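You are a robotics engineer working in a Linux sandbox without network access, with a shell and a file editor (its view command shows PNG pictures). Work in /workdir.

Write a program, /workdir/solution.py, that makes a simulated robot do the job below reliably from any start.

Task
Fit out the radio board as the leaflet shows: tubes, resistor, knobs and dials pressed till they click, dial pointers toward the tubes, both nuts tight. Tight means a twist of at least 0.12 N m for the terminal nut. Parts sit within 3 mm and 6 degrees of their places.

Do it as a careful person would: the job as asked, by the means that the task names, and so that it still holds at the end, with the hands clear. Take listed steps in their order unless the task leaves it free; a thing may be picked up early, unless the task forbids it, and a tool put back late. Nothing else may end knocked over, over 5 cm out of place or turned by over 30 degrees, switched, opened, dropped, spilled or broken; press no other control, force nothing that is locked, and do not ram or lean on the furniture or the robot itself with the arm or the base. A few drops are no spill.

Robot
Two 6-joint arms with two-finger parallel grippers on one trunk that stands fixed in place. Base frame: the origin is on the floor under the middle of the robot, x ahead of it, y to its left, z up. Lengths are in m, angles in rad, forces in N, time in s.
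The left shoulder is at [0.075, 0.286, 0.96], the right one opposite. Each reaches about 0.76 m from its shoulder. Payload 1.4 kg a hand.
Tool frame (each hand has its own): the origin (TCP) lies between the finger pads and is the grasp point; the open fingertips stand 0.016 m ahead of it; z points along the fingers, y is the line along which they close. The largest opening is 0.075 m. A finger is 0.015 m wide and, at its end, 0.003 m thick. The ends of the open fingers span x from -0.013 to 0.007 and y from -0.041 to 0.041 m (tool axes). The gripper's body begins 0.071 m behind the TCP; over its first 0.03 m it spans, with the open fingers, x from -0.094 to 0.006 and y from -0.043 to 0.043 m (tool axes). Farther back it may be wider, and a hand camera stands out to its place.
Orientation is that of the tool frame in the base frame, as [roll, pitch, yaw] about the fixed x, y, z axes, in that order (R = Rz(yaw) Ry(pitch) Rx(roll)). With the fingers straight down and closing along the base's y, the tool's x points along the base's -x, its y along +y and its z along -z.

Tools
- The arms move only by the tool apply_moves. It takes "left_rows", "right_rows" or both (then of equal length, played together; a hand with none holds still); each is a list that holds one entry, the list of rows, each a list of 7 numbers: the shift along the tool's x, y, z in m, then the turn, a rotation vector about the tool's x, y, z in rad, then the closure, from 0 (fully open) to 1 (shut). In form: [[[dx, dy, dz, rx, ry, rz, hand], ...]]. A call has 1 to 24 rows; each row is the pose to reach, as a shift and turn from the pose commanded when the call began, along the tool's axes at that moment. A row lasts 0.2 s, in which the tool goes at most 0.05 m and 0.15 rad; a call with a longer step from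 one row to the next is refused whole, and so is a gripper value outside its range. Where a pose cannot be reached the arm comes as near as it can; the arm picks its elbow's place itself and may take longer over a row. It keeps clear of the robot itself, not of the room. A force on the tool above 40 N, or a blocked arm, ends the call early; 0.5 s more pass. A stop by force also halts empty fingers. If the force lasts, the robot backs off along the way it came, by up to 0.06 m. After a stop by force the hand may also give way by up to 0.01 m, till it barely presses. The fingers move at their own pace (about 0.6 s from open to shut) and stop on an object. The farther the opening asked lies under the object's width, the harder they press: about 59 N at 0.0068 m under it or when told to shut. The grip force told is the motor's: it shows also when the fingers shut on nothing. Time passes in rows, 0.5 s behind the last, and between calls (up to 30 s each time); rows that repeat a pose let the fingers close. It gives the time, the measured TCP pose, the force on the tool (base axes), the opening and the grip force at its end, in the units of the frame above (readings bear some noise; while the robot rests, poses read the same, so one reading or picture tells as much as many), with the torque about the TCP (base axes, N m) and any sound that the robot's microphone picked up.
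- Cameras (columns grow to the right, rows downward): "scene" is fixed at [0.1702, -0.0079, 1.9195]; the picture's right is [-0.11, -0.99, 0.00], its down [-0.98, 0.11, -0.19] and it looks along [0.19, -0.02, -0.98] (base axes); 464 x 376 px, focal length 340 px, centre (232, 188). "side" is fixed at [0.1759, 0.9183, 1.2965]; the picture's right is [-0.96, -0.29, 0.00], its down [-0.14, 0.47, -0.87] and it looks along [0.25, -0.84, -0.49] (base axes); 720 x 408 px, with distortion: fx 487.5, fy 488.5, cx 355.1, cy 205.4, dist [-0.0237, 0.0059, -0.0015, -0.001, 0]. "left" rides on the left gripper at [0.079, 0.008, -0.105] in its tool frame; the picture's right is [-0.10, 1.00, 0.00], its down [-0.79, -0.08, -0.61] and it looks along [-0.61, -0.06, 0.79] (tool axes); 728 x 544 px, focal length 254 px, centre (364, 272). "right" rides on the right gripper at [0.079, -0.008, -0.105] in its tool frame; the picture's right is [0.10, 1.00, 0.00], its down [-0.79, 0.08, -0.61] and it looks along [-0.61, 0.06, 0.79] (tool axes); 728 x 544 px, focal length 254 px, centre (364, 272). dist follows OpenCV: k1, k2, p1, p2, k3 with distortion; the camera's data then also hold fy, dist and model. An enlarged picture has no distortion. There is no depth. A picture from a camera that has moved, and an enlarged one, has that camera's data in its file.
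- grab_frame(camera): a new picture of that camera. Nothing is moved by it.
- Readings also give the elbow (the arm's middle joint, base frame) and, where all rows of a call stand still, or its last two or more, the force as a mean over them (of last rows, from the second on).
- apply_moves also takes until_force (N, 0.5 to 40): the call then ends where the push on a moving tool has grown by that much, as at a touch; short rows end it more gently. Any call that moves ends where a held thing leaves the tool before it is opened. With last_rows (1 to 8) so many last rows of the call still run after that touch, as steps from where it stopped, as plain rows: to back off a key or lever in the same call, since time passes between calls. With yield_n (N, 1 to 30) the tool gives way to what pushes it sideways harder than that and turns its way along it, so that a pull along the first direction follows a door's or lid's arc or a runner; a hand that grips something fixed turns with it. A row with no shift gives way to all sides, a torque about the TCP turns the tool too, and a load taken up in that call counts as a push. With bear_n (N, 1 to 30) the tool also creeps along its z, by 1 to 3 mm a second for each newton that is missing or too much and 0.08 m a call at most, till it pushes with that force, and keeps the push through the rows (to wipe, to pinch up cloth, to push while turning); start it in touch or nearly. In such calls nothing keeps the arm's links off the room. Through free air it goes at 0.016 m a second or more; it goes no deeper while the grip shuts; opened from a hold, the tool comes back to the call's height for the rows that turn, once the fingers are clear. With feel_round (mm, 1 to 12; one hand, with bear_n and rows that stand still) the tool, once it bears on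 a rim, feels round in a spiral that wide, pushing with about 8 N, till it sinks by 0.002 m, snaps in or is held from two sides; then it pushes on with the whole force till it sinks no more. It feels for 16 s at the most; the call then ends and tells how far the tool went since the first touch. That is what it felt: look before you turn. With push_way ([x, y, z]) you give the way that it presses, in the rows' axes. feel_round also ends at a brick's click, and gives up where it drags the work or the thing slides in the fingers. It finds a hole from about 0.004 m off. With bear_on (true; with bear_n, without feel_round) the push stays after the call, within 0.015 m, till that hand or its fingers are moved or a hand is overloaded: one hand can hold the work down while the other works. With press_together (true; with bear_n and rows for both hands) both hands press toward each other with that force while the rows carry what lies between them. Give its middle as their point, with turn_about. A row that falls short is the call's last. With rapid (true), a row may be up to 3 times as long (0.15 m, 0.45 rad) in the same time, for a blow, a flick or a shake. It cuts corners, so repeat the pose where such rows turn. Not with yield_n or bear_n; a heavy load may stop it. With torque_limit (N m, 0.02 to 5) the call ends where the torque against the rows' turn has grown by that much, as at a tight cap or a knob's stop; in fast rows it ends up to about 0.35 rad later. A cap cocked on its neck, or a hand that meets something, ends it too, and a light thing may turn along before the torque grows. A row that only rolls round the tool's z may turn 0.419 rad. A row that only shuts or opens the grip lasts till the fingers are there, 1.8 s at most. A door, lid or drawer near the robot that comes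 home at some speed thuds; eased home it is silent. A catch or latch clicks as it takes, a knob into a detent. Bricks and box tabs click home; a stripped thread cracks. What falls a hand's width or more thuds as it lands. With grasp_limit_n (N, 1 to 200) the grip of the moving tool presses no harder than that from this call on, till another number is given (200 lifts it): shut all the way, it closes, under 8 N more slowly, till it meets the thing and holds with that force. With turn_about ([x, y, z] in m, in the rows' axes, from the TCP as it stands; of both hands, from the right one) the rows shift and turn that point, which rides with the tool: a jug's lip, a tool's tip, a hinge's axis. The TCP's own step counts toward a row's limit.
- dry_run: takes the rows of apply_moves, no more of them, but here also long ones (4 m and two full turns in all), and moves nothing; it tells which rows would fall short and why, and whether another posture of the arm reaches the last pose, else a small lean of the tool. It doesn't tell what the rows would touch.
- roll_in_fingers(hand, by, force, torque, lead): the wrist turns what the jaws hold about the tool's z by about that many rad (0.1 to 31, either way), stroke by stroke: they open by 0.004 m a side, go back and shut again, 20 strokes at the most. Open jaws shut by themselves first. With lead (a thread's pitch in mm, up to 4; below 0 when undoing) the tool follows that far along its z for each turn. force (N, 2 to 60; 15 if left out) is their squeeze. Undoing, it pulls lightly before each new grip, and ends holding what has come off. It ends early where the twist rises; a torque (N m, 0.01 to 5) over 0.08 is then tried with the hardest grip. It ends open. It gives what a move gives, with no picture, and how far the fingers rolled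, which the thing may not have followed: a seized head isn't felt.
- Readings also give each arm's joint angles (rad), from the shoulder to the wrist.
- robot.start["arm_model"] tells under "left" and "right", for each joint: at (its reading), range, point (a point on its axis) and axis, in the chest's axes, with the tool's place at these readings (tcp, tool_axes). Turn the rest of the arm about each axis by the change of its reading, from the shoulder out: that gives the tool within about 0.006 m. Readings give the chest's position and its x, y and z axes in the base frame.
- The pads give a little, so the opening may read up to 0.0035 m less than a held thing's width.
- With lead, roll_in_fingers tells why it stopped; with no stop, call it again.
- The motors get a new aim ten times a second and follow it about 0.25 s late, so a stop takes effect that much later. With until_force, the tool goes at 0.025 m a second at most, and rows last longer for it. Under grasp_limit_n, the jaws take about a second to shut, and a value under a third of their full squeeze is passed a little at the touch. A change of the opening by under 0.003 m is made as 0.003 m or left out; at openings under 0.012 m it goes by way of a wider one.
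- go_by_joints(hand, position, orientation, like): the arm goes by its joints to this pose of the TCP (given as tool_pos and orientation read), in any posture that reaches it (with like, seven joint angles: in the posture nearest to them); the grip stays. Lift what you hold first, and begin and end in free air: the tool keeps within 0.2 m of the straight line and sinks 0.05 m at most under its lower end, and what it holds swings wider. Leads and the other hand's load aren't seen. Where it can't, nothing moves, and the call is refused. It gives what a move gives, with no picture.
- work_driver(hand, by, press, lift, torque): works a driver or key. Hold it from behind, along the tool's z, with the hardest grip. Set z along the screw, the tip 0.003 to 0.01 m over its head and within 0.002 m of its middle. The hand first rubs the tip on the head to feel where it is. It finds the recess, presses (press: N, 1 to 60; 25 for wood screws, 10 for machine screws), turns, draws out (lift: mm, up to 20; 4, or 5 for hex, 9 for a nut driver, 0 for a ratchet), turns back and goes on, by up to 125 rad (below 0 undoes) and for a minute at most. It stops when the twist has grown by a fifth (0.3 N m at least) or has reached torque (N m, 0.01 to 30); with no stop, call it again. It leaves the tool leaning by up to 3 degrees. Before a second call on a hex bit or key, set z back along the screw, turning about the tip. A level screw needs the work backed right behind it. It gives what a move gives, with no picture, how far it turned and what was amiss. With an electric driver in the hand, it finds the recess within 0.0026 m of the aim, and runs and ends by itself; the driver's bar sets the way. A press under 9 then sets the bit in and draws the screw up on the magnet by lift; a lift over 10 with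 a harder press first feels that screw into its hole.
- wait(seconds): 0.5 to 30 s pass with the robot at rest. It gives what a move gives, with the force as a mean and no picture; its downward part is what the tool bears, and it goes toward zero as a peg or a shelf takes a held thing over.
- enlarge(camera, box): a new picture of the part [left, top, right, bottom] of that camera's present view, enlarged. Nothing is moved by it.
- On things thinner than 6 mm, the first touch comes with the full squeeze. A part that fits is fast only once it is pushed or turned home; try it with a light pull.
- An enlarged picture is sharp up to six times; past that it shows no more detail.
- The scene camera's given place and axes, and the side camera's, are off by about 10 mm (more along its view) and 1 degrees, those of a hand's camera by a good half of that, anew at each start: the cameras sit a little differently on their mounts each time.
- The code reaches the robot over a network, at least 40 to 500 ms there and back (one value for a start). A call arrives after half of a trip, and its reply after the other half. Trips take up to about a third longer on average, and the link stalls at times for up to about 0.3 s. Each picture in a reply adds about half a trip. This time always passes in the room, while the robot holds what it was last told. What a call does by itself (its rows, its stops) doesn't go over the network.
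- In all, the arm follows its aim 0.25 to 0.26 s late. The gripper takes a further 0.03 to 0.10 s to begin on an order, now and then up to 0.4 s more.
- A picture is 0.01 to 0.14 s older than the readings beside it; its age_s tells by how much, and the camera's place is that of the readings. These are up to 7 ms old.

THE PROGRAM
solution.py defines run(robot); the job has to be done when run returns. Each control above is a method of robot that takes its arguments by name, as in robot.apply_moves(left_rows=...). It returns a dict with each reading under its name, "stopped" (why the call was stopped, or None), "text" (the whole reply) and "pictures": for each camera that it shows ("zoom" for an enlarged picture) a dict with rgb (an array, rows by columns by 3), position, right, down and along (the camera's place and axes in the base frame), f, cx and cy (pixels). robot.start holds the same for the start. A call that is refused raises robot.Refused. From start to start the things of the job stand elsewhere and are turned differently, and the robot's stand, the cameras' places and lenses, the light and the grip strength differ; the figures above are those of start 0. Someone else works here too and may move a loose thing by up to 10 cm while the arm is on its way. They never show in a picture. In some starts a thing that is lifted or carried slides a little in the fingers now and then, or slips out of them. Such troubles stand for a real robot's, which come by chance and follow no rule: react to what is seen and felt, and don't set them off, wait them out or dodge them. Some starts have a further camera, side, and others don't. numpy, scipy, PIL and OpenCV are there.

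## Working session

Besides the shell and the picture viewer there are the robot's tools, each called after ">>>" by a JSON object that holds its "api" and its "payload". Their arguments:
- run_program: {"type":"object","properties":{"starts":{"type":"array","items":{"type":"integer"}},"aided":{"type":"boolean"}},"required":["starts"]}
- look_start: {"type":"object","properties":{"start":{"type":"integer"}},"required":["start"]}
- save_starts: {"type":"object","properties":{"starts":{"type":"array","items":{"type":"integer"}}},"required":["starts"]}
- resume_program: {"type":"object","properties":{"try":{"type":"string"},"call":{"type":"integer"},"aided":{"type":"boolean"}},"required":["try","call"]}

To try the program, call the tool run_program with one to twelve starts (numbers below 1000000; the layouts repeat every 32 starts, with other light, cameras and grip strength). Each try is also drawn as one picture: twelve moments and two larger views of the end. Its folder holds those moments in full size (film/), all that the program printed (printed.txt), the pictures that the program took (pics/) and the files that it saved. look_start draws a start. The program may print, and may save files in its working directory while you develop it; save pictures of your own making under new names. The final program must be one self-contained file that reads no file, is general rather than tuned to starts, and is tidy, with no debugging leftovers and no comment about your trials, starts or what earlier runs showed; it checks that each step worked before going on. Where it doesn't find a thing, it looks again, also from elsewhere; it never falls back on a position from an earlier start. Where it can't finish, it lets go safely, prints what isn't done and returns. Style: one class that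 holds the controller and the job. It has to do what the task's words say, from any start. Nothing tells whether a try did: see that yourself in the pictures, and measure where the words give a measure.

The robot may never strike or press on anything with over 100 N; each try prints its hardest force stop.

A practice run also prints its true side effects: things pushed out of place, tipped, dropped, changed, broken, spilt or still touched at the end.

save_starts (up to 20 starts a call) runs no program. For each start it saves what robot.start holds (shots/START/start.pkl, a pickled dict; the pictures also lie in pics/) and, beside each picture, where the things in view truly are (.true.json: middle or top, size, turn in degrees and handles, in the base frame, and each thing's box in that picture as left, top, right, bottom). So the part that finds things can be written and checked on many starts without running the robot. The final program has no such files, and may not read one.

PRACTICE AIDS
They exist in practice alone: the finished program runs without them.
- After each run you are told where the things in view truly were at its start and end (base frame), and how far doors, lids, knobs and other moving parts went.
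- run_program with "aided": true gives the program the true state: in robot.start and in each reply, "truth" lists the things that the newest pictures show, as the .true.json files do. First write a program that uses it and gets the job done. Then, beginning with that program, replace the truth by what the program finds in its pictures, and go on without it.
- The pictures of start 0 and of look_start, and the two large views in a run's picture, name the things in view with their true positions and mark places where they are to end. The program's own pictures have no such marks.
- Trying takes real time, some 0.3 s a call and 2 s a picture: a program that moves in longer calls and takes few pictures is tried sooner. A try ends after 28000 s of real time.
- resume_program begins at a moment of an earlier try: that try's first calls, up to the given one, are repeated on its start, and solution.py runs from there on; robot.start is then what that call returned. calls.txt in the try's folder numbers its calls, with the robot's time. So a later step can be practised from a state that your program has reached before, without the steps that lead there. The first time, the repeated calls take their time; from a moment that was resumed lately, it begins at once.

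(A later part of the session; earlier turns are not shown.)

```bash
cd /workdir; cat src/a_head.py src/b_model.py | sed -n 339,455p; cat src/b_search.py
```

```text
    return np.c_[across, np.cross(edges[:, :3], across), noise, offsets[best], strength[best]]


def fit_edges(views, edges_for, pose, information, reaches, slack=0.0):
    """Move a model onto its edges in the views, held near the first pose by the prior information.

    Many trial moves are refined side by side. Gives the best one's pose, the share
    of its edges that were found, their number and what they tell.
    """
    first = pose
    for reach in np.multiply(reaches, MM):
        found = np.vstack([find_edges(view, edges_for(eye_in(view, pose)), pose, reach) for view in views])
        gradient, noise, offsets, strengths = found[:, :6], np.hypot(found[:, 6], slack), found[:, 7:10], found[:, 10:]
        products = (gradient[:, :, None] * gradient[:, None]).reshape(-1, 36)
        moved = to_step(invert(first) @ pose)
        spread = np.linalg.inv(information + gradient.T @ gradient / (len(found) + 1) / (0.3 * reach) ** 2)
        steps = TRIALS @ np.linalg.cholesky(spread).T
        for share in (0.4, 0.25, 0.15, 0.1, 0.1, 0.1):
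            misses = (offsets - (steps @ gradient.T)[..., None]) / np.maximum(share * reach, 1.5 * noise)[:, None]
            agreement = strengths / (1 + misses ** 2) ** 2
            weights = agreement / (2 * noise[:, None]) ** 2
            told = (weights.sum(-1) @ products).reshape(-1, 6, 6)
            pull = (weights * offsets).sum(-1) @ gradient - information @ moved
            steps = np.linalg.solve(told + information, pull[..., None])[..., 0]
        counts = (strengths * np.exp(-0.5 * misses ** 2)).max(-1).sum(-1)
        best = np.argmax(counts - 2 * (((moved + steps) @ information) * (moved + steps)).sum(-1))
        pose = pose @ to_pose(steps[best])
    return SimpleNamespace(pose=pose, share=counts[best] / max(len(found), 10), count=counts[best], information=told[best])


TRIALS = np.random.default_rng(0).normal(size=(24, 6)) * np.linspace(0, 1, 24)[:, None] ** 0.3


def certainty(*spreads):
    """Information matrix from the spreads of three shifts (mm) and three turns (degrees)."""
    return np.diag(1 / (np.array(spreads) * np.repeat([MM, DEG], 3)) ** 2)


# Maps of the table seen from above: rows run along x, columns along y.
CELL = 2.5 * MM
MAP_X, MAP_Y = np.meshgrid(np.arange(0.12, 0.88, CELL), np.arange(-0.72, 0.72, CELL), indexing="ij")
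MAP = np.stack([MAP_X, MAP_Y, np.full_like(MAP_X, TABLE)], -1)


def map_pixels(view, height):
    return project(view, MAP + (0, 0, height - TABLE))


def match(terms_at, yaws, allowed, count):
    """Scores and poses on the table, best first, at which maps are high at given offsets (map, x, y)."""
    best, turns = np.zeros(MAP_X.shape), np.zeros(MAP_X.shape)
    for yaw in yaws:
        terms = terms_at(yaw)
        offsets = np.round(carry(turn(Z, yaw), np.array([(x, y, 0) for _, x, y in terms])) / CELL).astype(int)
        score = sum(np.roll(term[0], -offset[:2], (0, 1)) for term, offset in zip(terms, offsets)) / len(terms)
        turns[score > best], best = yaw, np.maximum(best, score)
    best, matches = best * allowed, []
    for _ in range(count):
        at = np.unravel_index(best.argmax(), best.shape)
        matches.append((best[at], shift(*MAP[at]) @ turn(Z, turns[at])))
        best[length(MAP - MAP[at]) < 0.025] = 0
    return matches


def spot_board(view):
    """Likely board poses, best first: where dark sockets, pale coil bases and washers lie in their pattern."""
    grey = np.log(view.image.mean(-1))
    patterns = []
    for places, radius, height, sign in ((SOCKETS, 15, 14, -1), (COIL_PLACES, 20, 10, 1), (SHAFTS, 8, 3, 1)):
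        pixels = map_pixels(view, TABLE + BOARD_TOP + height * MM)
        above, cells = sample(grey, pixels), radius * MM / CELL
        blob = sign * (blur(above, 0.5 * cells) - blur(above, 1.1 * cells))
        slope = np.hypot(*np.gradient(blur(above, 0.8 * cells))) * cells
        evidence = np.clip((blob - slope) / 0.06, 0, 1) * (sample(view.clear, pixels) == 255)
        patterns += [(blur(cv2.dilate(evidence, np.ones((5, 5))), 1.5), x * MM, y * MM) for x, y in places]
    matches = []
    for yaw in np.arange(0, 360, 2) * DEG:
        score = 0
        for evidence, x, y in patterns:
            offset = np.round((turn(Z, yaw) @ (x, y, 0, 1))[:2] / CELL).astype(int)
            score = score + np.roll(evidence, -offset, (0, 1))
        at = np.unravel_index(score.argmax(), score.shape)
        matches.append((score[at], shift(MAP_X[at], MAP_Y[at], TABLE + BOARD_TOP) @ turn(Z, yaw)))
    return [pose for _, pose in sorted(matches, key=lambda match: -match[0])[:6]]


def search_board(view, guesses):
    """Fit the board from rough guesses, shaking them a little until one fit is convincing."""
    shakes = np.random.default_rng(0).normal(size=(8, 6)) * np.repeat([4 * MM, 2.5 * DEG], 3) * (1, 1, 2, 1, 1, 0.3)
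    best = None
    for shake in [np.zeros(6), *shakes]:
        for guess in guesses:
            fit = fit_edges([view], board_edges, guess @ to_pose(shake), certainty(15, 15, 15, 3, 3, 3),
                            (9, 7, 5, 4, 3, 2, 1.5, 1))
            if best is None or fit.count > best.count:
                best = fit
            if best.share > 0.48 and best.count > 60:
                return best
    return best if best.share > 0.38 and best.count > 60 else None


def tool_pose(hand, angles, errors):
    """True tool pose of an arm with these errors at these motor angles."""
    bent = angles + errors[:6] + errors[6:12] * weight_torques(angles)
    return foot_pose(hand, errors) @ chain(bent)[-1]


def foot_pose(hand, errors):
    return shift(0.06, 0.3 * SIDE[hand], 0.96) @ to_pose(errors[12:18])


def camera_mount(hand, errors):
    return MOUNT[hand] @ to_pose(errors[18:24])


NO_ERRORS = np.zeros(24)



# Searching the table. Tints are differences from the wood in brightness, red over green and blue over green.
TINT = np.float32([(0.12, 0.12, 0.12), (1, -1, 0), (0, -1, 1)])
TINTS = {"dark": (-0.16, -0.08, 0.1), "grey": (0, -0.09, 0.11), "pale": (0.1, -0.08, 0.06),
         "green": (-0.07, -0.42, -0.13), "red": (-0.09, 0.45, 0.04), "blue": (-0.05, -0.24, 0.38),
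         "copper": (-0.12, 0.32, -0.4), "amber": (0.02, 0.12, -0.26), "yellow": (0, -0.02, -0.25)}
RACKS = ((125, 195, 14), (52, 185, 10), (36, 56, 12))
LEAFLET = turn(Y, 30 * DEG) @ shift(0.2), 0.2, 0.212, 0, 0.3


def overhead(views, height, feature):
    """Mean over the views of a feature of their colours, mapped at a height over the table."""
    total, weights = 0, 0.3
    for view in views:
        pixels = map_pixels(view, TABLE + height)
        nearness = np.float32(0.4 / length(MAP - view.pose[:3, 3])) ** 3
        weight = nearness * (cv2.erode(sample(view.clear, pixels), np.ones((5, 5))) == 255)
        total = total + weight * feature(view, np.log(sample(blurred(view, 0.7), pixels) + 1e-3))
        weights = weights + weight
    return total / weights


def slopes(views, height, channels, faint):
    """Map of the way, as a complex number, in which a mix of the colour channels rises."""
    def feature(_, colours):
        along, across = np.gradient(blur(colours @ np.float32(channels), 0.8))
        return (along + 1j * across) / np.sqrt(along ** 2 + across ** 2 + faint ** 2)
    return overhead(views, height, feature)


def spot_outline(slope, edges, yaws, allowed):
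    """Pose on the table at which the slope rises most clearly across all these edges, and how clearly."""
    inward = 1j * (edges[:, 3] + 1j * edges[:, 4])

    def terms_at(yaw):
        rises = {way: (slope * np.complex64(np.exp(-1j * yaw) / way)).real for way in set(inward)}
        return [(rises[way], *edge[:2]) for way, edge in zip(inward, edges)]
    return match(terms_at, np.multiply(yaws, DEG), allowed, 1)[0]


def spot_furniture(views, board):
    """Obstacles for the wall and the leaflet, those for the racks, and a map of the table's top."""
    def straight(span):
        return outline_edges([(0, span / 2, 0), (0, -span / 2, 0)], SHINY, 40)[:40]

    ground, raised = (slopes(views, height, (0, 0.5, 0.5), 0.02) for height in (0, 0.01))
    square = np.arange(-3, 3.1, 0.5)
    _, front = spot_outline(ground, straight(1000), square, (abs(MAP_Y - 0.07) < CELL) & (MAP_X < board[0, 3]))
    _, wall = spot_outline(slopes(views, 0, (-1, 0, 1), 0.01), straight(450), square - 90,
                           (abs(MAP_X - 0.6) < CELL) & (MAP_Y < -0.4))
    _, leaflet = spot_outline(ground, straight(420), range(-25, 25), MAP_X > board[0, 3] + 0.1)
    blocks = [block(wall @ shift(0.495), 0.5, 1, 0, 1), block(leaflet @ LEAFLET[0], *LEAFLET[1:])]
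    table = (carry(invert(front), MAP)[..., 0] > 0) & (MAP_X < 0.83)
    for width, span, height in RACKS:
        free = table & (room_on_map(blocks + [place_block(board, BOARD_BLOCKS[0])]) > 0.4 * width * MM)
        corners = np.array([(1, 1, 0), (-1, 1, 0), (-1, -1, 0), (1, -1, 0)]) * (width / 2, span / 2, 0)
        clarity, rack = spot_outline(raised, outline_edges(corners, SHINY, 6), range(-90, 90, 3), free)
        if clarity > 0.5:
            blocks.append(block(rack, width / 2 * MM, span / 2 * MM, 0, height * MM))
    return blocks[:2], blocks[2:], table


def gap_to(blocks, points):
    """Distance from points to these obstacles alone, up to 0.05."""
    return distance_to([place_block(shift(z=0.05), item) for item in blocks], points + (0, 0, 0.05))


def room_on_map(blocks):
    return gap_to(blocks, MAP + (0, 0, 5 * MM))


def wood_map(view, table, blocks):
    """The tint of the bare table around each cell in this view, and its usual tint."""
    spots = MAP[::2, ::2]
    pixels = project(view, spots)
    bare = table[::2, ::2] & (sample(view.clear, pixels) == 255)
    for share in (0.01, 0.05, 0.15, 0.4):
        bare &= distance_to(blocks, spots + share * (view.pose[:3, 3] - spots)) > 0
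    tints = np.log(sample(view.image, pixels) + 1e-3) @ TINT.T
    # A chequer fills the rest: it leaves a median alone.
    chequer = 255 * (np.indices(bare.shape).sum(0) % 2)[..., None]
    coded = np.where(bare[..., None], np.clip(tints * 250 + 128, 0, 255), chequer).astype(np.uint8)
    median = np.float32(cv2.medianBlur(coded, 25))
    known = np.float32((median % 255 > 0).all(-1)) + 1e-6
    wood = (blur(median * known[..., None], 2) / blur(known, 2)[..., None] - 127.5) / 250
    return cv2.resize(wood, MAP_X.shape[::-1]), np.median(tints[bare], 0) if bare.any() else 0.0


def tint_maps(views, height):
    """For each tint, a map of how much the views agree that it is there at this height."""
    known = np.float32(list(TINTS.values()))

    def feature(view, colours):
        tints = colours @ TINT.T - view.wood
        # Glare pales the wood, and with it the difference in hue between wood and part.
        paled = (view.usual - view.wood) * np.float32((0, 1, 1))
        along = (tints @ known.T + (tints * paled).sum(-1, keepdims=True)) / np.sqrt(
            (known ** 2).sum(1) + 2 * paled @ known.T + (paled ** 2).sum(-1, keepdims=True) + 1e-6)
        alike = np.maximum(along, 0) / np.sqrt((tints ** 2).sum(-1, keepdims=True) + 0.035 ** 2)
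        too_blue = np.clip((tints[..., 2:] - known[:, 2]) / 0.06 - 1.2, 0, 1) * (known[:, 2] > 0.05) * (known[:, 2] < 0.2)
        return np.moveaxis(np.float32(alike ** 8 * (1 - too_blue)), -1, 0)
    return dict(zip(TINTS, overhead(views, height, feature)))


def spot_parts(maps, kind_of_part, rest, room, count):
    """Likely places of a part that rests in this way, judged by its tints alone: scores and poses to try."""
    terms, cells, bare = [], kind_of_part.radius / CELL, np.float32(room > 10 * MM)
    for along, names in kind_of_part.looks:
        x, y, z, _ = rest @ (0, 0, along * MM, 1)
        level = maps[min(maps, key=lambda height: abs(height - z))]
        inside, around = np.minimum(sum(level[name] for name in names.split()), 1), np.minimum(sum(level.values()), 1)
        around = blur(around * bare, 1.8 * cells) / (blur(bare, 1.8 * cells) + 0.05)
        terms.append((blur(inside * bare, 0.45 * cells) - 0.6 * around, x, y))
    yaws = [0.0] if is_upright(rest) else np.arange(0, 360, 10) * DEG
    ends = np.linspace(0, 2 * np.pi, 1 if is_upright(rest) else 8 if kind_of_part.extras else 2, endpoint=False)
    return [(score, pose @ turn(Z, ends) @ rest)
            for score, pose in match(lambda _: terms, yaws, room > 0.6 * kind_of_part.radius, count) if score > 0.02]


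def check_part(views, kind_of_part, pose):
    """Fit a part's outline in the views that show it best: the share of its edges that were found, and its pose."""
    corners = corners_of(kind_of_part, pose)
    views = sorted((view for view in views if (sample(view.clear, project(view, corners)[None]) == 255).sum() > 4),
                   key=lambda view: length(eye_in(view, pose)) / view.focal)[:3]
    share = 0.0
    for spread, reaches in ((10, (14, 9, 5, 3)), (5, (8, 4, 2))):
        if views:
            prior = resting(kind_of_part, pose, spread, 0.3, 0.2, 1.5 * spread)
            fits = [fit_edges([view], lambda eye: solid_edges(kind_of_part.solid, eye, np.array(SHINY), 1.5 * MM),
                              pose, prior, reaches, 0.5 * MM) for view in views]
            steps = [to_step(invert(pose) @ settle_spin(kind_of_part, fit.pose, pose)) for fit in fits]
            shares = np.array([fit.share for fit in fits])
            pose, share = pose @ to_pose(np.average(steps, 0, shares ** 6 + 1e-12)), shares.mean()
        if share < 0.3:
            break
    return share, pose


def search_parts(views, maps, kind_of_part, table, taken, doubt, count, least):
    """The most convincing poses of so many parts of a kind, or of fewer if no more have the least merit."""
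    doubtful, chosen, taken = [], [], list(taken)

    def choose(pose):
        if (gap_to(taken, carry(pose, kind_of_part.balls[:, :3])) > 0.6 * kind_of_part.balls[:, 3]).all():
            chosen.append(pose)
            taken.extend(blocks_of(kind_of_part, pose))

    for rest in kind_of_part.rests:
        for score, guesses in spot_parts(maps, kind_of_part, rest, room_on_map(taken) * table, 4 * count + 14):
            if len(chosen) < count:
                share, pose = max((check_part(views, kind_of_part, guess) for guess in guesses), key=first_of)
                merit = share + min(score, 0.3) - doubt.flat[length(MAP - pose[:3, 3]).argmin()]
                doubtful.append((merit, pose))
                if merit > 0.95:
                    choose(pose)
    for merit, pose in sorted(doubtful, key=first_of, reverse=True):
        if merit > least:
            choose(pose)
    return chosen[:count]
```

```bash
cd /workdir; cat src/c_control.py src/d_plan.py
```

```text
class Failed(Exception):
    """A step did not work out."""


class Stopped(Failed):
    """The robot ended a move early."""


class RadioBuilder:
    """Controller of both arms and the job they do."""

    def __init__(self, robot):
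        self.robot = robot
        self.reply = robot.start
        self.random = np.random.default_rng(0)
        self.arms = {hand: SimpleNamespace(
            errors=NO_ERRORS, target=self.angles(hand), aim=None, sense=np.zeros(6), told_offsets=[],
            force=FREE, width=OPENING, held=None, grasp=None, first_grasp=None) for hand in SIDE}
        self.sounds = []
        self.sightings = []
        self.board_history = []
        self.parts = [SimpleNamespace(kind=spot.kind, place=spot, pose=None, last_seen=None, seated=False, done=False)
                      for spot in PLACES]
        self.walls, self.racks, self.reserved = [], [], []
        self.table = self.doubt = None
        self.board_lost = True

    # Kinematics

    @property
    def board(self):
        x, y, yaw = self.board_history[-1]
        return shift(x, y, TABLE + BOARD_TOP) @ turn(Z, yaw)

    def angles(self, hand):
        q, mirror = self.reply[hand + "_joint angles"], -SIDE[hand]
        return np.array([mirror * q[0], q[1], q[3], q[4], mirror * (q[5] - np.pi / 2), mirror * q[6]])

    def tool(self, hand, angles=None):
        return tool_pose(hand, self.angles(hand) if angles is None else angles, self.arms[hand].errors)

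    def solve(self, hand, pose):
        """Motor angles that truly bring the tool to the pose; NaN where it is out of reach."""
        errors = self.arms[hand].errors
        angles = solve_chain(invert(foot_pose(hand, errors)) @ pose) - errors[:6]
        angles = angles - errors[6:12] * weight_torques(angles)
        return np.where(((angles > LOWEST) & (angles < HIGHEST)).all(-1)[..., None], angles, np.nan)

    # Motion

    def reset_aim(self, hand):
        """Give the arm a known command again; rows are relative to it."""
        arm = self.arms[hand]
        pose = tool_pose(hand, arm.target, NO_ERRORS)
        self.reply = self.robot.go_by_joints(hand=hand, position=pose[:3, 3].tolist(),
                                             orientation=Rotation.from_matrix(pose[:3, :3]).as_euler("xyz").tolist())
        arm.aim, arm.sense = arm.target, np.zeros(6)

    def send(self, hand, aims):
        """Command these motor angles one after the other, in rows that the robot takes."""
        arm = self.arms[hand]
        rows = [arm.aim]
        for aim in aims:
            poses = chain(np.linspace(rows[-1], aim, 11))[-1]
            steps = 10 * to_step(invert(poses[:-1]) @ poses[1:])
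            sweep = max(length(steps[:, :3]).max() / 0.048, length(steps[:, 3:]).max() / 0.145,
                        abs((aim - rows[-1]) / JOINT_STEP).max())
            share = np.linspace(0, 1, 2 + (sweep > 1) * int(1.35 * sweep))[1:, None]
            rows += list(rows[-1] + (aim - rows[-1]) * (share + share ** 2 * (3 - 2 * share) * 2) / 3)
        for first in range(1, len(rows), 24):
            steps = to_step(invert(chain(arm.aim)[-1]) @ chain(np.array(rows[first:first + 24]))[-1])
            closure = np.full(len(steps), np.clip(1 - arm.width / OPENING, 0, 1))
            self.reply = self.robot.apply_moves(**{hand + "_rows": [np.c_[steps, closure].tolist()]})
            arm.aim = rows[first + len(steps) - 1]
            self.sounds.append(self.reply.get("heard"))
            if self.reply["stopped"]:
                arm.aim, arm.target, arm.force = None, self.angles(hand), FREE
                raise Stopped(self.reply["stopped"])

    def play(self, hand, path, force=FREE):
        """Follow motor angles, leading each joint by its friction and by what it gives under a growing push."""
        arm, aims = self.arms[hand], []
        if arm.aim is None:
            self.reset_aim(hand)
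        point = np.r_[middle_of(arm.held.kind, invert(arm.grasp)) if arm.held else FINGERTIP, 1]
        for target, push in zip(path, np.linspace(arm.force, force, len(path) + 1)[1:]):
            arm.sense = np.clip(arm.sense + (target - arm.target) / (0.1 * DEG), -1, 1)
            arm.target, frames = target, chain(target)
            give = joint_torques(frames, (frames[-1] @ point)[:3], push) / STIFFNESS
            aims.append(target + FRICTION_LAG * arm.sense + give)
        arm.force = force
        self.send(hand, aims)

    def ease_in(self, hand, pose, onward):
        """Creep up to a pose as if on the way onward, so that friction holds each joint back alike every time."""
        arm = self.arms[hand]
        angles, farther = self.line(hand, pose, pose)[-1], self.line(hand, pose, onward)[-1]
        arm.target, arm.sense, arm.force = angles, np.where(farther - angles > -0.03 * DEG, 1.0, -1.0), FREE
        self.send(hand, [angles + arm.sense * (FRICTION_LAG - share * RUN_UP) for share in (1, 1, 0.6, 0.35, 0.18, 0.07, 0)])

    def line(self, hand, start, end, spacing=8 * MM):
        """Motor angles along a straight move of the tool."""
        step = to_step(invert(start) @ end)
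        count = int(max(length(step[:3]) / spacing, length(step[3:]) / 0.1)) + 1
        path = self.solve(hand, start @ to_pose(np.linspace(0, 1, count + 1)[1:, None] * step))
        if np.isnan(path).any():
            raise Failed("the way leads out of reach")
        return path

    # Looking

    def camera(self, hand, angles=None):
        return self.tool(hand, angles) @ camera_mount(hand, self.arms[hand].errors)

    def look(self, hand, points=None, box=None):
        """A view from a hand's camera, enlarged to just hold the given points."""
        arm, lens = self.arms[hand], self.robot.start["pictures"][hand]
        size = np.array(lens["rgb"].shape[1::-1])
        if points is not None:
            whole = SimpleNamespace(pose=self.camera(hand), focal=lens["f"], centre=np.array([lens["cx"], lens["cy"]]))
            pixels = np.clip(project(whole, points), 0, size)
            span = size * np.clip((np.ptp(pixels, axis=0) / size).max(), 1 / 6, 1)
            corner = np.clip((pixels.min(0) + pixels.max(0) - span) / 2, 0, size - span)
            box = np.r_[corner, corner + span]
        if box is None:
            picture = self.robot.grab_frame(camera=hand)["pictures"][hand]
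        else:
            picture = self.robot.enlarge(camera=hand, box=np.round(box, 2).tolist())["pictures"]["zoom"]
        told = shift(*picture["position"])
        told[:3, :3] = Rotation.from_matrix(np.array([picture[key] for key in ("right", "down", "along")]).T).as_matrix()
        # The told camera pose gives steadier motor angles than their readings, but for an offset.
        told = told @ invert(MOUNT[hand])
        arm.told_offsets.append((told - tool_pose(hand, self.angles(hand), NO_ERRORS))[:3, 3])
        angles = solve_chain(invert(foot_pose(hand, NO_ERRORS)) @ shift(*-np.mean(arm.told_offsets[-20:], 0)) @ told)
        angles = self.angles(hand) if np.isnan(angles).any() else angles
        view = SimpleNamespace(hand=hand, angles=angles, pose=self.camera(hand, angles), focal=picture["f"],
                               centre=np.array([picture["cx"], picture["cy"]]),
                               image=np.sqrt(picture["rgb"].astype(np.float32) / 255 + 0.01),
                               clear=np.zeros(picture["rgb"].shape[:2], np.uint8), smoothed={})
        view.clear[3:-3, 3:-3] = 255
        return view

    def hide_hand(self, view):
        for corners in finger_corners(self.reply[view.hand + "_width"]) + [BODY]:
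            hide(view, carry(self.tool(view.hand, view.angles), corners))
        return view

    # Calibration

    def move_board(self, pose):
        """Take the board to lie at this pose from now on, with the parts that sit on it."""
        seated = [(part, invert(self.board) @ part.pose) for part in self.parts if part.seated and part.pose is not None]
        self.board_history.append(np.r_[pose[:2, 3], heading_of(pose)])
        self.board_lost = False
        for part, seat in seated:
            part.pose = self.board @ seat

    def remember_board(self, view, fit):
        """Keep a sighting of the board, weighed by what its edges tell and by the joints' play."""
        nudged = self.camera(view.hand, view.angles + np.eye(6) * 0.08 * DEG)
        play = to_step(invert(fit.pose) @ view.pose @ invert(nudged) @ fit.pose)
        spread = (np.linalg.inv(fit.information + certainty(50, 50, 50, 20, 20, 20)) + play.T @ play
                  + np.linalg.inv(certainty(0.2, 0.2, 0.2, 0.04, 0.04, 0.04)))
        self.sightings.append((view.hand, view.angles, invert(fit.pose) @ view.pose,
                               np.linalg.inv(np.linalg.cholesky(spread)), len(self.board_history) - 1))

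    def calibrate(self):
        """Fit both arms' errors and the board's places to all sightings."""
        groups = {hand: [np.array(column) for column in zip(*[s[1:] for s in self.sightings if s[0] == hand])]
                  for hand in SIDE}

        def misfit(values):
            scaled, places = values[:48].reshape(2, 24), values[48:].reshape(-1, 3)
            boards = shift(places[:, 0], places[:, 1], TABLE + BOARD_TOP) @ turn(Z, places[:, 2])
            misses = [scaled.ravel()]
            for hand, errors in zip(SIDE, scaled * ARM_SPREAD):
                if groups[hand]:
                    angles, seen, weight, place = groups[hand]
                    cameras = tool_pose(hand, angles, errors) @ camera_mount(hand, errors)
                    misses.append((weight @ to_step(seen @ invert(cameras) @ boards[place])[..., None]).ravel())
            return np.concatenate(misses)

        guess = np.concatenate([arm.errors / ARM_SPREAD for arm in self.arms.values()] + self.board_history)
        values = least_squares(misfit, guess, loss="soft_l1", f_scale=2.5, x_scale="jac", ftol=1e-4).x
        for arm, scaled in zip(self.arms.values(), values[:48].reshape(2, 24)):
            arm.errors = scaled * ARM_SPREAD
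        self.board_history = list(values[48:].reshape(-1, 3))

    def sight_board(self, hand, points=None, box=None):
        """Look for the board and use what is seen for the calibration."""
        view = self.hide_hand(self.look(hand, points, box))
        fit = search_board(view, ([self.board] if self.board_history else []) + spot_board(view)[:3])
        note('sight', hand, fit and (fit.share, fit.count))
        if fit:
            if self.board_lost:
                self.move_board(fit.pose)
            self.remember_board(view, fit)
            self.calibrate()
        return fit

    def calibration_poses(self, hand, count):
        """Very different postures, high over the table, that all see the board."""
        draw, many = self.random.uniform, 4000
        x, y = self.board[0, 3] + draw(-0.2, 0.08, many), self.board[1, 3] + draw(-0.25, 0.25, many)
        tools = shift(x, y, draw(0.9, 0.99, many)) @ pointing(
            outward(hand, x, y) + draw(-1.2, 1.2, many), draw(-0.1, 0.9, many), draw(-1.8, 1.8, many))
        angles = self.solve(hand, tools)
        marks = carry(invert(tools @ MOUNT[hand]) @ self.board, np.array([(u, v, 10) for _, u, v in FIXTURES]) * MM)
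        across, down = abs(marks[..., 0] / marks[..., 2]), marks[..., 1] / marks[..., 2]
        seen = (across < 1.3) & (down > -1) & (down < np.minimum(0.35, 2 * across - 0.2)) & (length(marks) < 0.33)
        high = carry(tools, hand_balls(0)[:, :3])[..., 2].min(1) > 0.875
        angles = angles[((seen & (marks[..., 2] > 0)).mean(1) > 0.7) & high & (x > 0.27) & (x < 0.55)
                        & (abs(y) < 0.26) & (angles[:, 2] > 0.6) & ~np.isnan(angles).any(1)]
        chosen = [self.arms[hand].target]
        for limit in [1.0] + [np.inf] * (count - 1):
            novelty = length((angles[:, None] - np.array(chosen)) * (2, 1.5, 1, 1, 1, 0.7)).min(1)
            chosen.append(angles[np.argmax(novelty * (novelty < limit))])
        return chosen[1:]

    def overlook_board(self, hand):
        """Look for the board from high above until it shows."""
        side = SIDE[hand]
        for x, y, heading in ((0.36, 0.08, -0.2), (0.3, 0.0, -0.3), (0.38, 0.14, -0.6), (0.3, 0.16, 0.0)):
            self.play(hand, [self.solve(hand, shift(x, y * side, 0.98) @ pointing(heading * side, 0.12))])
            if self.sight_board(hand, box=(80, 0, 648, 424)):
                return
        raise Failed("the board is not to be seen")

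    def calibrate_arm(self, hand):
        self.overlook_board(hand)
        for angles in self.calibration_poses(hand, 6):
            self.play(hand, [angles])
            self.sight_board(hand, carry(self.board, np.array(grid((-0.17, 0.17), (-0.09, 0.09), (0,))).T))
        self.play(hand, [PARKED])

    # Keeping clear

    def things(self, without=None):
        """Obstacles on and around the table."""
        blocks = [PLATFORM] + self.walls + self.racks + self.reserved + [place_block(self.board, item) for item in BOARD_BLOCKS]
        return blocks + [item for part in self.parts if part is not without and part.pose is not None
                         for item in blocks_of(part.kind, part.pose)]

    def obstacles(self, hand, without=None):
        """Everything that this arm must not touch; the other one is parked whenever it moves."""
        centres, _ = self.balls(OTHER[hand], PARKED, OPENING)
        return self.things(without) + [block(shift(*centre), 0, 0, -0.05, 0.05, 0.075)
                                       for centre in centres[[0, 52, 58, 59, 63]]]

    def balls(self, hand, angles, width, load=None):
        """Centres and radii of balls that cover the arm from the forearm on, and what it carries."""
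        errors = self.arms[hand].errors
        frames = chain(angles + errors[:6] + errors[6:12] * weight_torques(angles))
        foot = foot_pose(hand, errors)
        groups = [(frames[-1], hand_balls(width))] + [(frames[k], balls) for k, balls in LINK_BALLS.items()]
        groups += [] if load is None else [(frames[-1], load)]
        return (np.concatenate([carry(foot @ frame, balls[:, :3]) for frame, balls in groups], -2),
                np.concatenate([balls[:, 3] for _, balls in groups]))

    def clearances(self, hand, angles, obstacles):
        """Room around each ball of the arm and of the part that it holds."""
        arm = self.arms[hand]
        width, load = arm.width, None
        if arm.held:
            width, balls = jaws(arm.held.kind, 0), arm.held.kind.balls
            load = np.c_[carry(invert(arm.grasp), balls[:, :3]), balls[:, 3]]
        centres, radii = self.balls(hand, angles, width, load)
        return distance_to(obstacles, centres) - radii

    def park(self, hand):
        if abs(self.arms[hand].target - PARKED).max() > 0.05:
            self.travel(hand, PARKED)

    def wander(self, hand, angles):
        """Postures near the given ones, mostly with the tool higher or drawn back."""
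        draw, count = self.random.uniform, len(angles)
        spread = draw(0.01, 0.12, count)
        shake = self.random.normal(size=(count, 6)) * spread[:, None]
        moved = self.solve(hand, shift(z=draw(0, 0.06 + spread)) @ self.tool(hand, angles) @ shift(z=-draw(0, spread))
                           @ to_pose(shake * (0.5, 0.5, 0.5, 2, 2, 2)))
        bent = np.clip(angles + shake * (2, 1, 2, 4, 4, 4) - np.outer(spread, (0, 3, 0, 0, 0, 0)), LOWEST, HIGHEST)
        return np.where(np.isnan(moved).any(1, keepdims=True), bent, moved)

    def travel(self, hand, goal):
        """Move to these motor angles by a short way that keeps clear of everything; ways are grown from both ends."""
        if np.isnan(goal).any():
            raise Failed("the goal is out of reach")
        self.park(OTHER[hand])
        ends, obstacles = np.array([self.arms[hand].target, goal]), self.obstacles(hand)
        room = self.clearances(hand, ends, obstacles)

        def is_clear(starts, stops):
            angles = np.linspace(starts, stops, 17, axis=1)[:, 1:]
            away = abs(angles[:, :, None] - ends).max(-1)[..., None]
            needed = np.minimum((room - 2 * MM + 0.03 * away).min(2), 22 * MM)
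            return (self.clearances(hand, angles, obstacles) > needed).all((1, 2))

        trees = [[end[None]] for end in ends]
        for attempt in range(16):
            tips = [np.array([way[-1] for way in tree]) for tree in trees]
            spent = [np.array([length(np.diff(way, axis=0)).sum() + 0.2 * len(way) for way in tree]) for tree in trees]
            totals = spent[0][:, None] + spent[1] + length(tips[0][:, None] - tips[1])
            pairs = np.argsort((totals * self.random.random(totals.shape) ** (attempt / 5) ** 2).ravel())[:120]
            out, back = np.unravel_index(pairs[np.argsort(totals.flat[pairs])], totals.shape)
            for k in np.flatnonzero(is_clear(tips[0][out], tips[1][back]))[:1]:
                return self.play(hand, np.vstack([trees[0][out[k]][1:], trees[1][back[k]][::-1]]))
            for tree, tip in zip(trees, tips):
                parents = self.random.integers(len(tree), size=40)
                grown = self.wander(hand, tip[parents])
                tree += [np.vstack([tree[parents[k]], grown[k]]) for k in np.flatnonzero(is_clear(tip[parents], grown))]
        raise Failed("there is no free way")

    def vantage(self, hand, point, cost, distance):
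        """Motor angles from which the camera sees the point well; cost rates the way from point to camera."""
        draw, count = self.random.uniform, 6000
        tools = pointing(outward(hand, *point[:2]) + draw(-1.6, 1.6, count), draw(-0.3, 1.1, count),
                         1.5 * draw(-1, 1, count) ** 3)
        ray = unit(np.c_[draw(-0.5, 0.5, count), draw(-0.75, -0.15, count), np.ones(count)])
        seen = carry(MOUNT[hand], ray * draw(*distance, count)[:, None])
        tools[:, :3, 3] = point - (tools[:, :3, :3] @ seen[..., None])[..., 0]
        angles, eyes = self.solve(hand, tools), (tools @ MOUNT[hand])[:, :3, 3]
        costs = cost(eyes - point) + 0.1 * length(angles - self.arms[hand].target)
        order = np.argsort(costs)[:np.isfinite(costs).sum()]
        obstacles = self.obstacles(hand)
        for first in range(0, len(order), 200):
            batch = order[first:first + 200]
            sight = point + unit(eyes[batch] - point)[:, None] * np.linspace(0.055, distance[0], 8)[:, None]
            free = ((self.clearances(hand, angles[batch], obstacles).min(1) > 25 * MM)
                    & (distance_to(obstacles, sight).min(1) > 8 * MM))
            if free.any():
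                return costs[batch[free][0]], angles[batch[free][0]], hand
        return np.inf, None, hand

    # Choosing grasps

    def rate_poses(self, hand, tools, obstacles, width, care=1.0):
        """Cost of having the tool at these poses: small where there is room and the joints are free."""
        angles, costs = self.solve(hand, tools), np.full(len(tools), np.inf)
        reached = ~np.isnan(angles).any(1)
        if reached.any():
            centres, radii = self.balls(hand, angles[reached], width)
            needed = 0.4 * MM + 0.05 * length(centres - tools[reached, None, :3, 3])
            spare = (distance_to(obstacles, centres) - radii - needed) / (2 * MM + needed)
            slack = np.minimum(angles - LOWEST, HIGHEST - angles)[reached]
            crowding = np.sqrt(np.exp(-2 * np.maximum(spare, -1)).sum(1))
            costs[reached] = np.where(spare.min(1) > care - 1, crowding + np.exp(-slack / 0.12).sum(1), np.inf)
        return costs

    def rate_grasps(self, hand, part, poses, grasps, headroom):
        """Cost of taking the part from these poses or leaving it there, with so much room above them."""
        tools = poses @ grasps
        costs = np.where(tools[:, 2, 2] < -0.25, 0.0, np.inf)
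        others, care = self.obstacles(hand, without=part), 0.5 if self.arms[hand].held else 1.0
        stages = ((tools, GAP, 1.0), (tools @ shift(z=-BACK_OFF), GAP, 0.2), (tools @ shift(z=-BACK_OFF / 2), GAP, 0.2),
                  (shift(z=headroom) @ tools, 0, 0.2))
        for stage, gap, weight in stages:
            alive = np.isfinite(costs)
            costs[alive] += weight * self.rate_poses(hand, stage[alive], others, jaws(part.kind, gap), care)
        return costs

    def holds(self, hand, part, pose, headroom):
        """Grasps that this hand can take on the part at the pose, with their costs."""
        values, found = self.random.random((30000, 5)), []
        for _ in range(3):
            grasps, contact = to_grasps(part.kind, values)
            wanted = min(13 * MM, 0.9 * np.ptp(part.kind.grip[1:]))
            costs = np.where(contact > 0.3 * wanted, 2.5 * np.maximum(1 - contact / wanted, 0), np.inf)
            alive = np.flatnonzero(np.isfinite(costs) & ((pose @ grasps)[:, 2, 2] < -0.25))
            alive = alive[~np.isnan(self.solve(hand, pose @ grasps[alive])).any(1)][:2500]
            balls = hand_balls(jaws(part.kind, GAP))
            own = distance_to(blocks_of(part.kind, shift(z=2)), carry(shift(z=2) @ grasps[alive], balls[:, :3]))
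            alive = alive[(own - balls[:, 3]).min(1) > 1.5 * MM]
            end_on = np.clip((unit((grasps[alive] @ MOUNT[hand])[:, :3, 3])[:, 2] - 0.9) / 0.07, 0, 1)
            costs = costs[alive] + 1.5 * end_on + self.rate_grasps(hand, part, pose, grasps[alive], headroom)
            good = np.isfinite(costs)
            found.append((grasps[alive][good], costs[good]))
            if good.sum() > 500 or not len(alive):
                break
            values = self.random.choice(values[alive][good | ~good.any()], 6000) + self.random.normal(size=(6000, 5)) * (
                0.15, 0.02, 0.015, 0.15, 0.15)
            values = np.where(np.arange(5) == 1, values % 1, np.clip(values, 0, 1))
        return tuple(np.concatenate(column) for column in zip(*found))

    def best_at(self, hand, part, holds, poses, headroom, count):
        """For each pose, the best of these holds there: its cost in all, the grasp and the part's turn."""
        grasps, costs = holds
        if not len(costs):
            return np.full(len(poses), np.inf), poses, poses
        odds = np.exp(-(costs - costs.min()) / 1.5)
        chosen = self.random.choice(len(costs), len(poses) * count, p=odds / odds.sum())
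        spins, period = self.random.uniform(0, 2 * np.pi, len(chosen)), part.kind.period
        spun = np.repeat(poses, count, 0) @ turn(Z, period * np.round(spins / period) if period else spins)
        totals = costs[chosen] + self.rate_grasps(hand, part, spun, grasps[chosen], headroom)
        best = totals.reshape(-1, count).argmin(1) + count * np.arange(len(poses))
        return totals[best], grasps[chosen][best], spun[best]

    def stopovers(self, part):
        """Poses in which the part can rest on the bare table, and the cost of going on from each to its seat."""
        draw, kind_of_part, found = self.random.uniform, part.kind, []
        inner = cv2.erode(np.uint8(self.table), np.ones((41, 41))) > 0
        for rest in [rest for rest in kind_of_part.rests if rest is not IN_RACK and rest is not ON_PINS]:
            spots = self.random.choice(MAP[inner & (abs(MAP_Y) < 0.48) & (MAP_X < 0.62)], 12000)
            poses = shift(*spots.T) @ turn(Z, draw(0, 7, len(spots))) @ rest @ turn(Z, draw(0, 7, len(spots)))
            room = gap_to(self.things(part), carry(poses, kind_of_part.balls[:, :3])) - kind_of_part.balls[:, 3]
            found.append(poses[room.min(1) > 15 * MM][:120 if is_upright(rest) else 400])
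        poses = np.concatenate(found)
        seat, headroom = self.board @ part.place.seat, part.place.headroom
        costs = [self.best_at(hand, part, self.holds(hand, part, seat, headroom), poses, LIFT, 120)[0] for hand in SIDE]
        # Where a second stopover is needed, it helps to lie near a good one and much like it.
        costs, roll = np.min(costs, 0), np.arctan2(poses[:, 2, 1], poses[:, 2, 0])
        apart = 3 * length(poses[:, None, :3, 2] - poses[:, :3, 2]) + 10 * length(poses[:, None, :3, 3] - poses[:, :3, 3])
        if kind_of_part.period:
            apart += 10 * abs(wrap(roll[:, None] - roll, kind_of_part.period))
        return poses, np.minimum(costs, 8 + (np.minimum(costs, 30) + apart).min(1))

    def plan_pick(self, part, stopovers=None):
        """A hand and grasp that take the part to its seat, or else to one of the stopovers given with them; or None."""
        holds = {hand: self.holds(hand, part, part.pose, LIFT) for hand in SIDE}

        def best(poses, onward, headroom, count):
            options = []
            for hand in SIDE:
                costs, grasps, _ = self.best_at(hand, part, holds[hand], poses, headroom, count)
                options.append(((costs + onward).min(), hand, grasps[np.argmin(costs + onward)]))
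            return min(options, key=first_of)

        direct = (np.inf,) if stopovers else best((self.board @ part.place.seat)[None], 0, part.place.headroom, 5000)
        note('plan', {hand: (len(holds[hand][1]), holds[hand][1].min(initial=99)) for hand in SIDE}, 'direct', direct[:2])
        if direct[0] < 6:
            return *direct[1:], None
        stopovers = stopovers or self.stopovers(part)
        detour = best(*stopovers, LIFT, 120)
        note('detour', detour[:2], stopovers[1].min())
        if np.isinf(min(direct[0], detour[0])):
            return None
        return (*direct[1:], None) if direct[0] < detour[0] + 2 else (*detour[1:], stopovers)

    def destination(self, hand, poses, onward, headroom):
        """The best of these poses for the part as it is held now, or None if there is no room for the hand."""
        arm = self.arms[hand]
        count = 8 if arm.held.kind.period else max(60, 1000 // len(poses))
        costs, _, spun = self.best_at(hand, arm.held, (arm.grasp[None], np.zeros(1)), poses, headroom, count)
        note('destination', (costs + onward).min())
        return spun[np.argmin(costs + onward)] if np.isfinite(costs).any() else None

    def plan_drag(self, part):
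        """A hand, its pose at the part's far edge (in the part's frame) and the way to draw the part; or None."""
        draw, count, options = self.random.uniform, 6000, []
        kind_of_part, middle = part.kind, middle_of(part.kind, part.pose)
        for hand, side in SIDE.items():
            headings = outward(hand, *middle[:2]) + 2.2 * draw(-1, 1, count) ** 3
            tools, facing = to_touches(kind_of_part, part.pose, headings, draw(0.5, 1.25, count),
                                       self.random.choice((-np.pi / 2, 0, np.pi / 2), count))
            tools = shift(*(-2 * MM * facing).T) @ tools
            ways = (turn(Z, headings + draw(-0.6, 0.6, count)) @ (-1, 0, 0, 0))[:, :3] * draw(0.025, 0.1, count)[:, None]
            # A steep side hooks the part well, but would tip a tall one.
            costs = (40 * length((middle + ways)[:, :2] - (0.42, 0.28 * side)) - 3 * (facing * unit(ways)).sum(1)
                     * (1 if middle[2] - TABLE < kind_of_part.radius * 1.2 else 0))
            things, obstacles = self.things(part), self.obstacles(hand, without=part)
            for stage in [shift(*(share * ways).T) for share in (0, 0.3, 0.65, 1)]:
                alive = np.isfinite(costs)
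                room = gap_to(things, carry(stage[alive] @ part.pose, kind_of_part.balls[:, :3])) - kind_of_part.balls[:, 3]
                now = gap_to(things, carry(part.pose, kind_of_part.balls[:, :3])) - kind_of_part.balls[:, 3]
                costs[alive] += np.where(room.min(1) > min(now.min() - 1 * MM, 4 * MM), 0, np.inf)
                costs[alive] += 0.4 * self.rate_poses(hand, stage[alive] @ tools[alive], obstacles, 0)
            for stage in (tools @ shift(z=-BACK_OFF), shift(*(ways + (0, 0, LIFT)).T) @ tools):
                alive = np.isfinite(costs)
                costs[alive] += 0.1 * self.rate_poses(hand, stage[alive], obstacles, 0)
            options.append((costs.min(), hand, invert(part.pose) @ tools[costs.argmin()], ways[costs.argmin()]))
        cost, *plan = min(options, key=first_of)
        note('drag', cost, plan[0], describe(part.pose @ plan[1]), plan[2] * 1e3)
        return plan if np.isfinite(cost) else None
```

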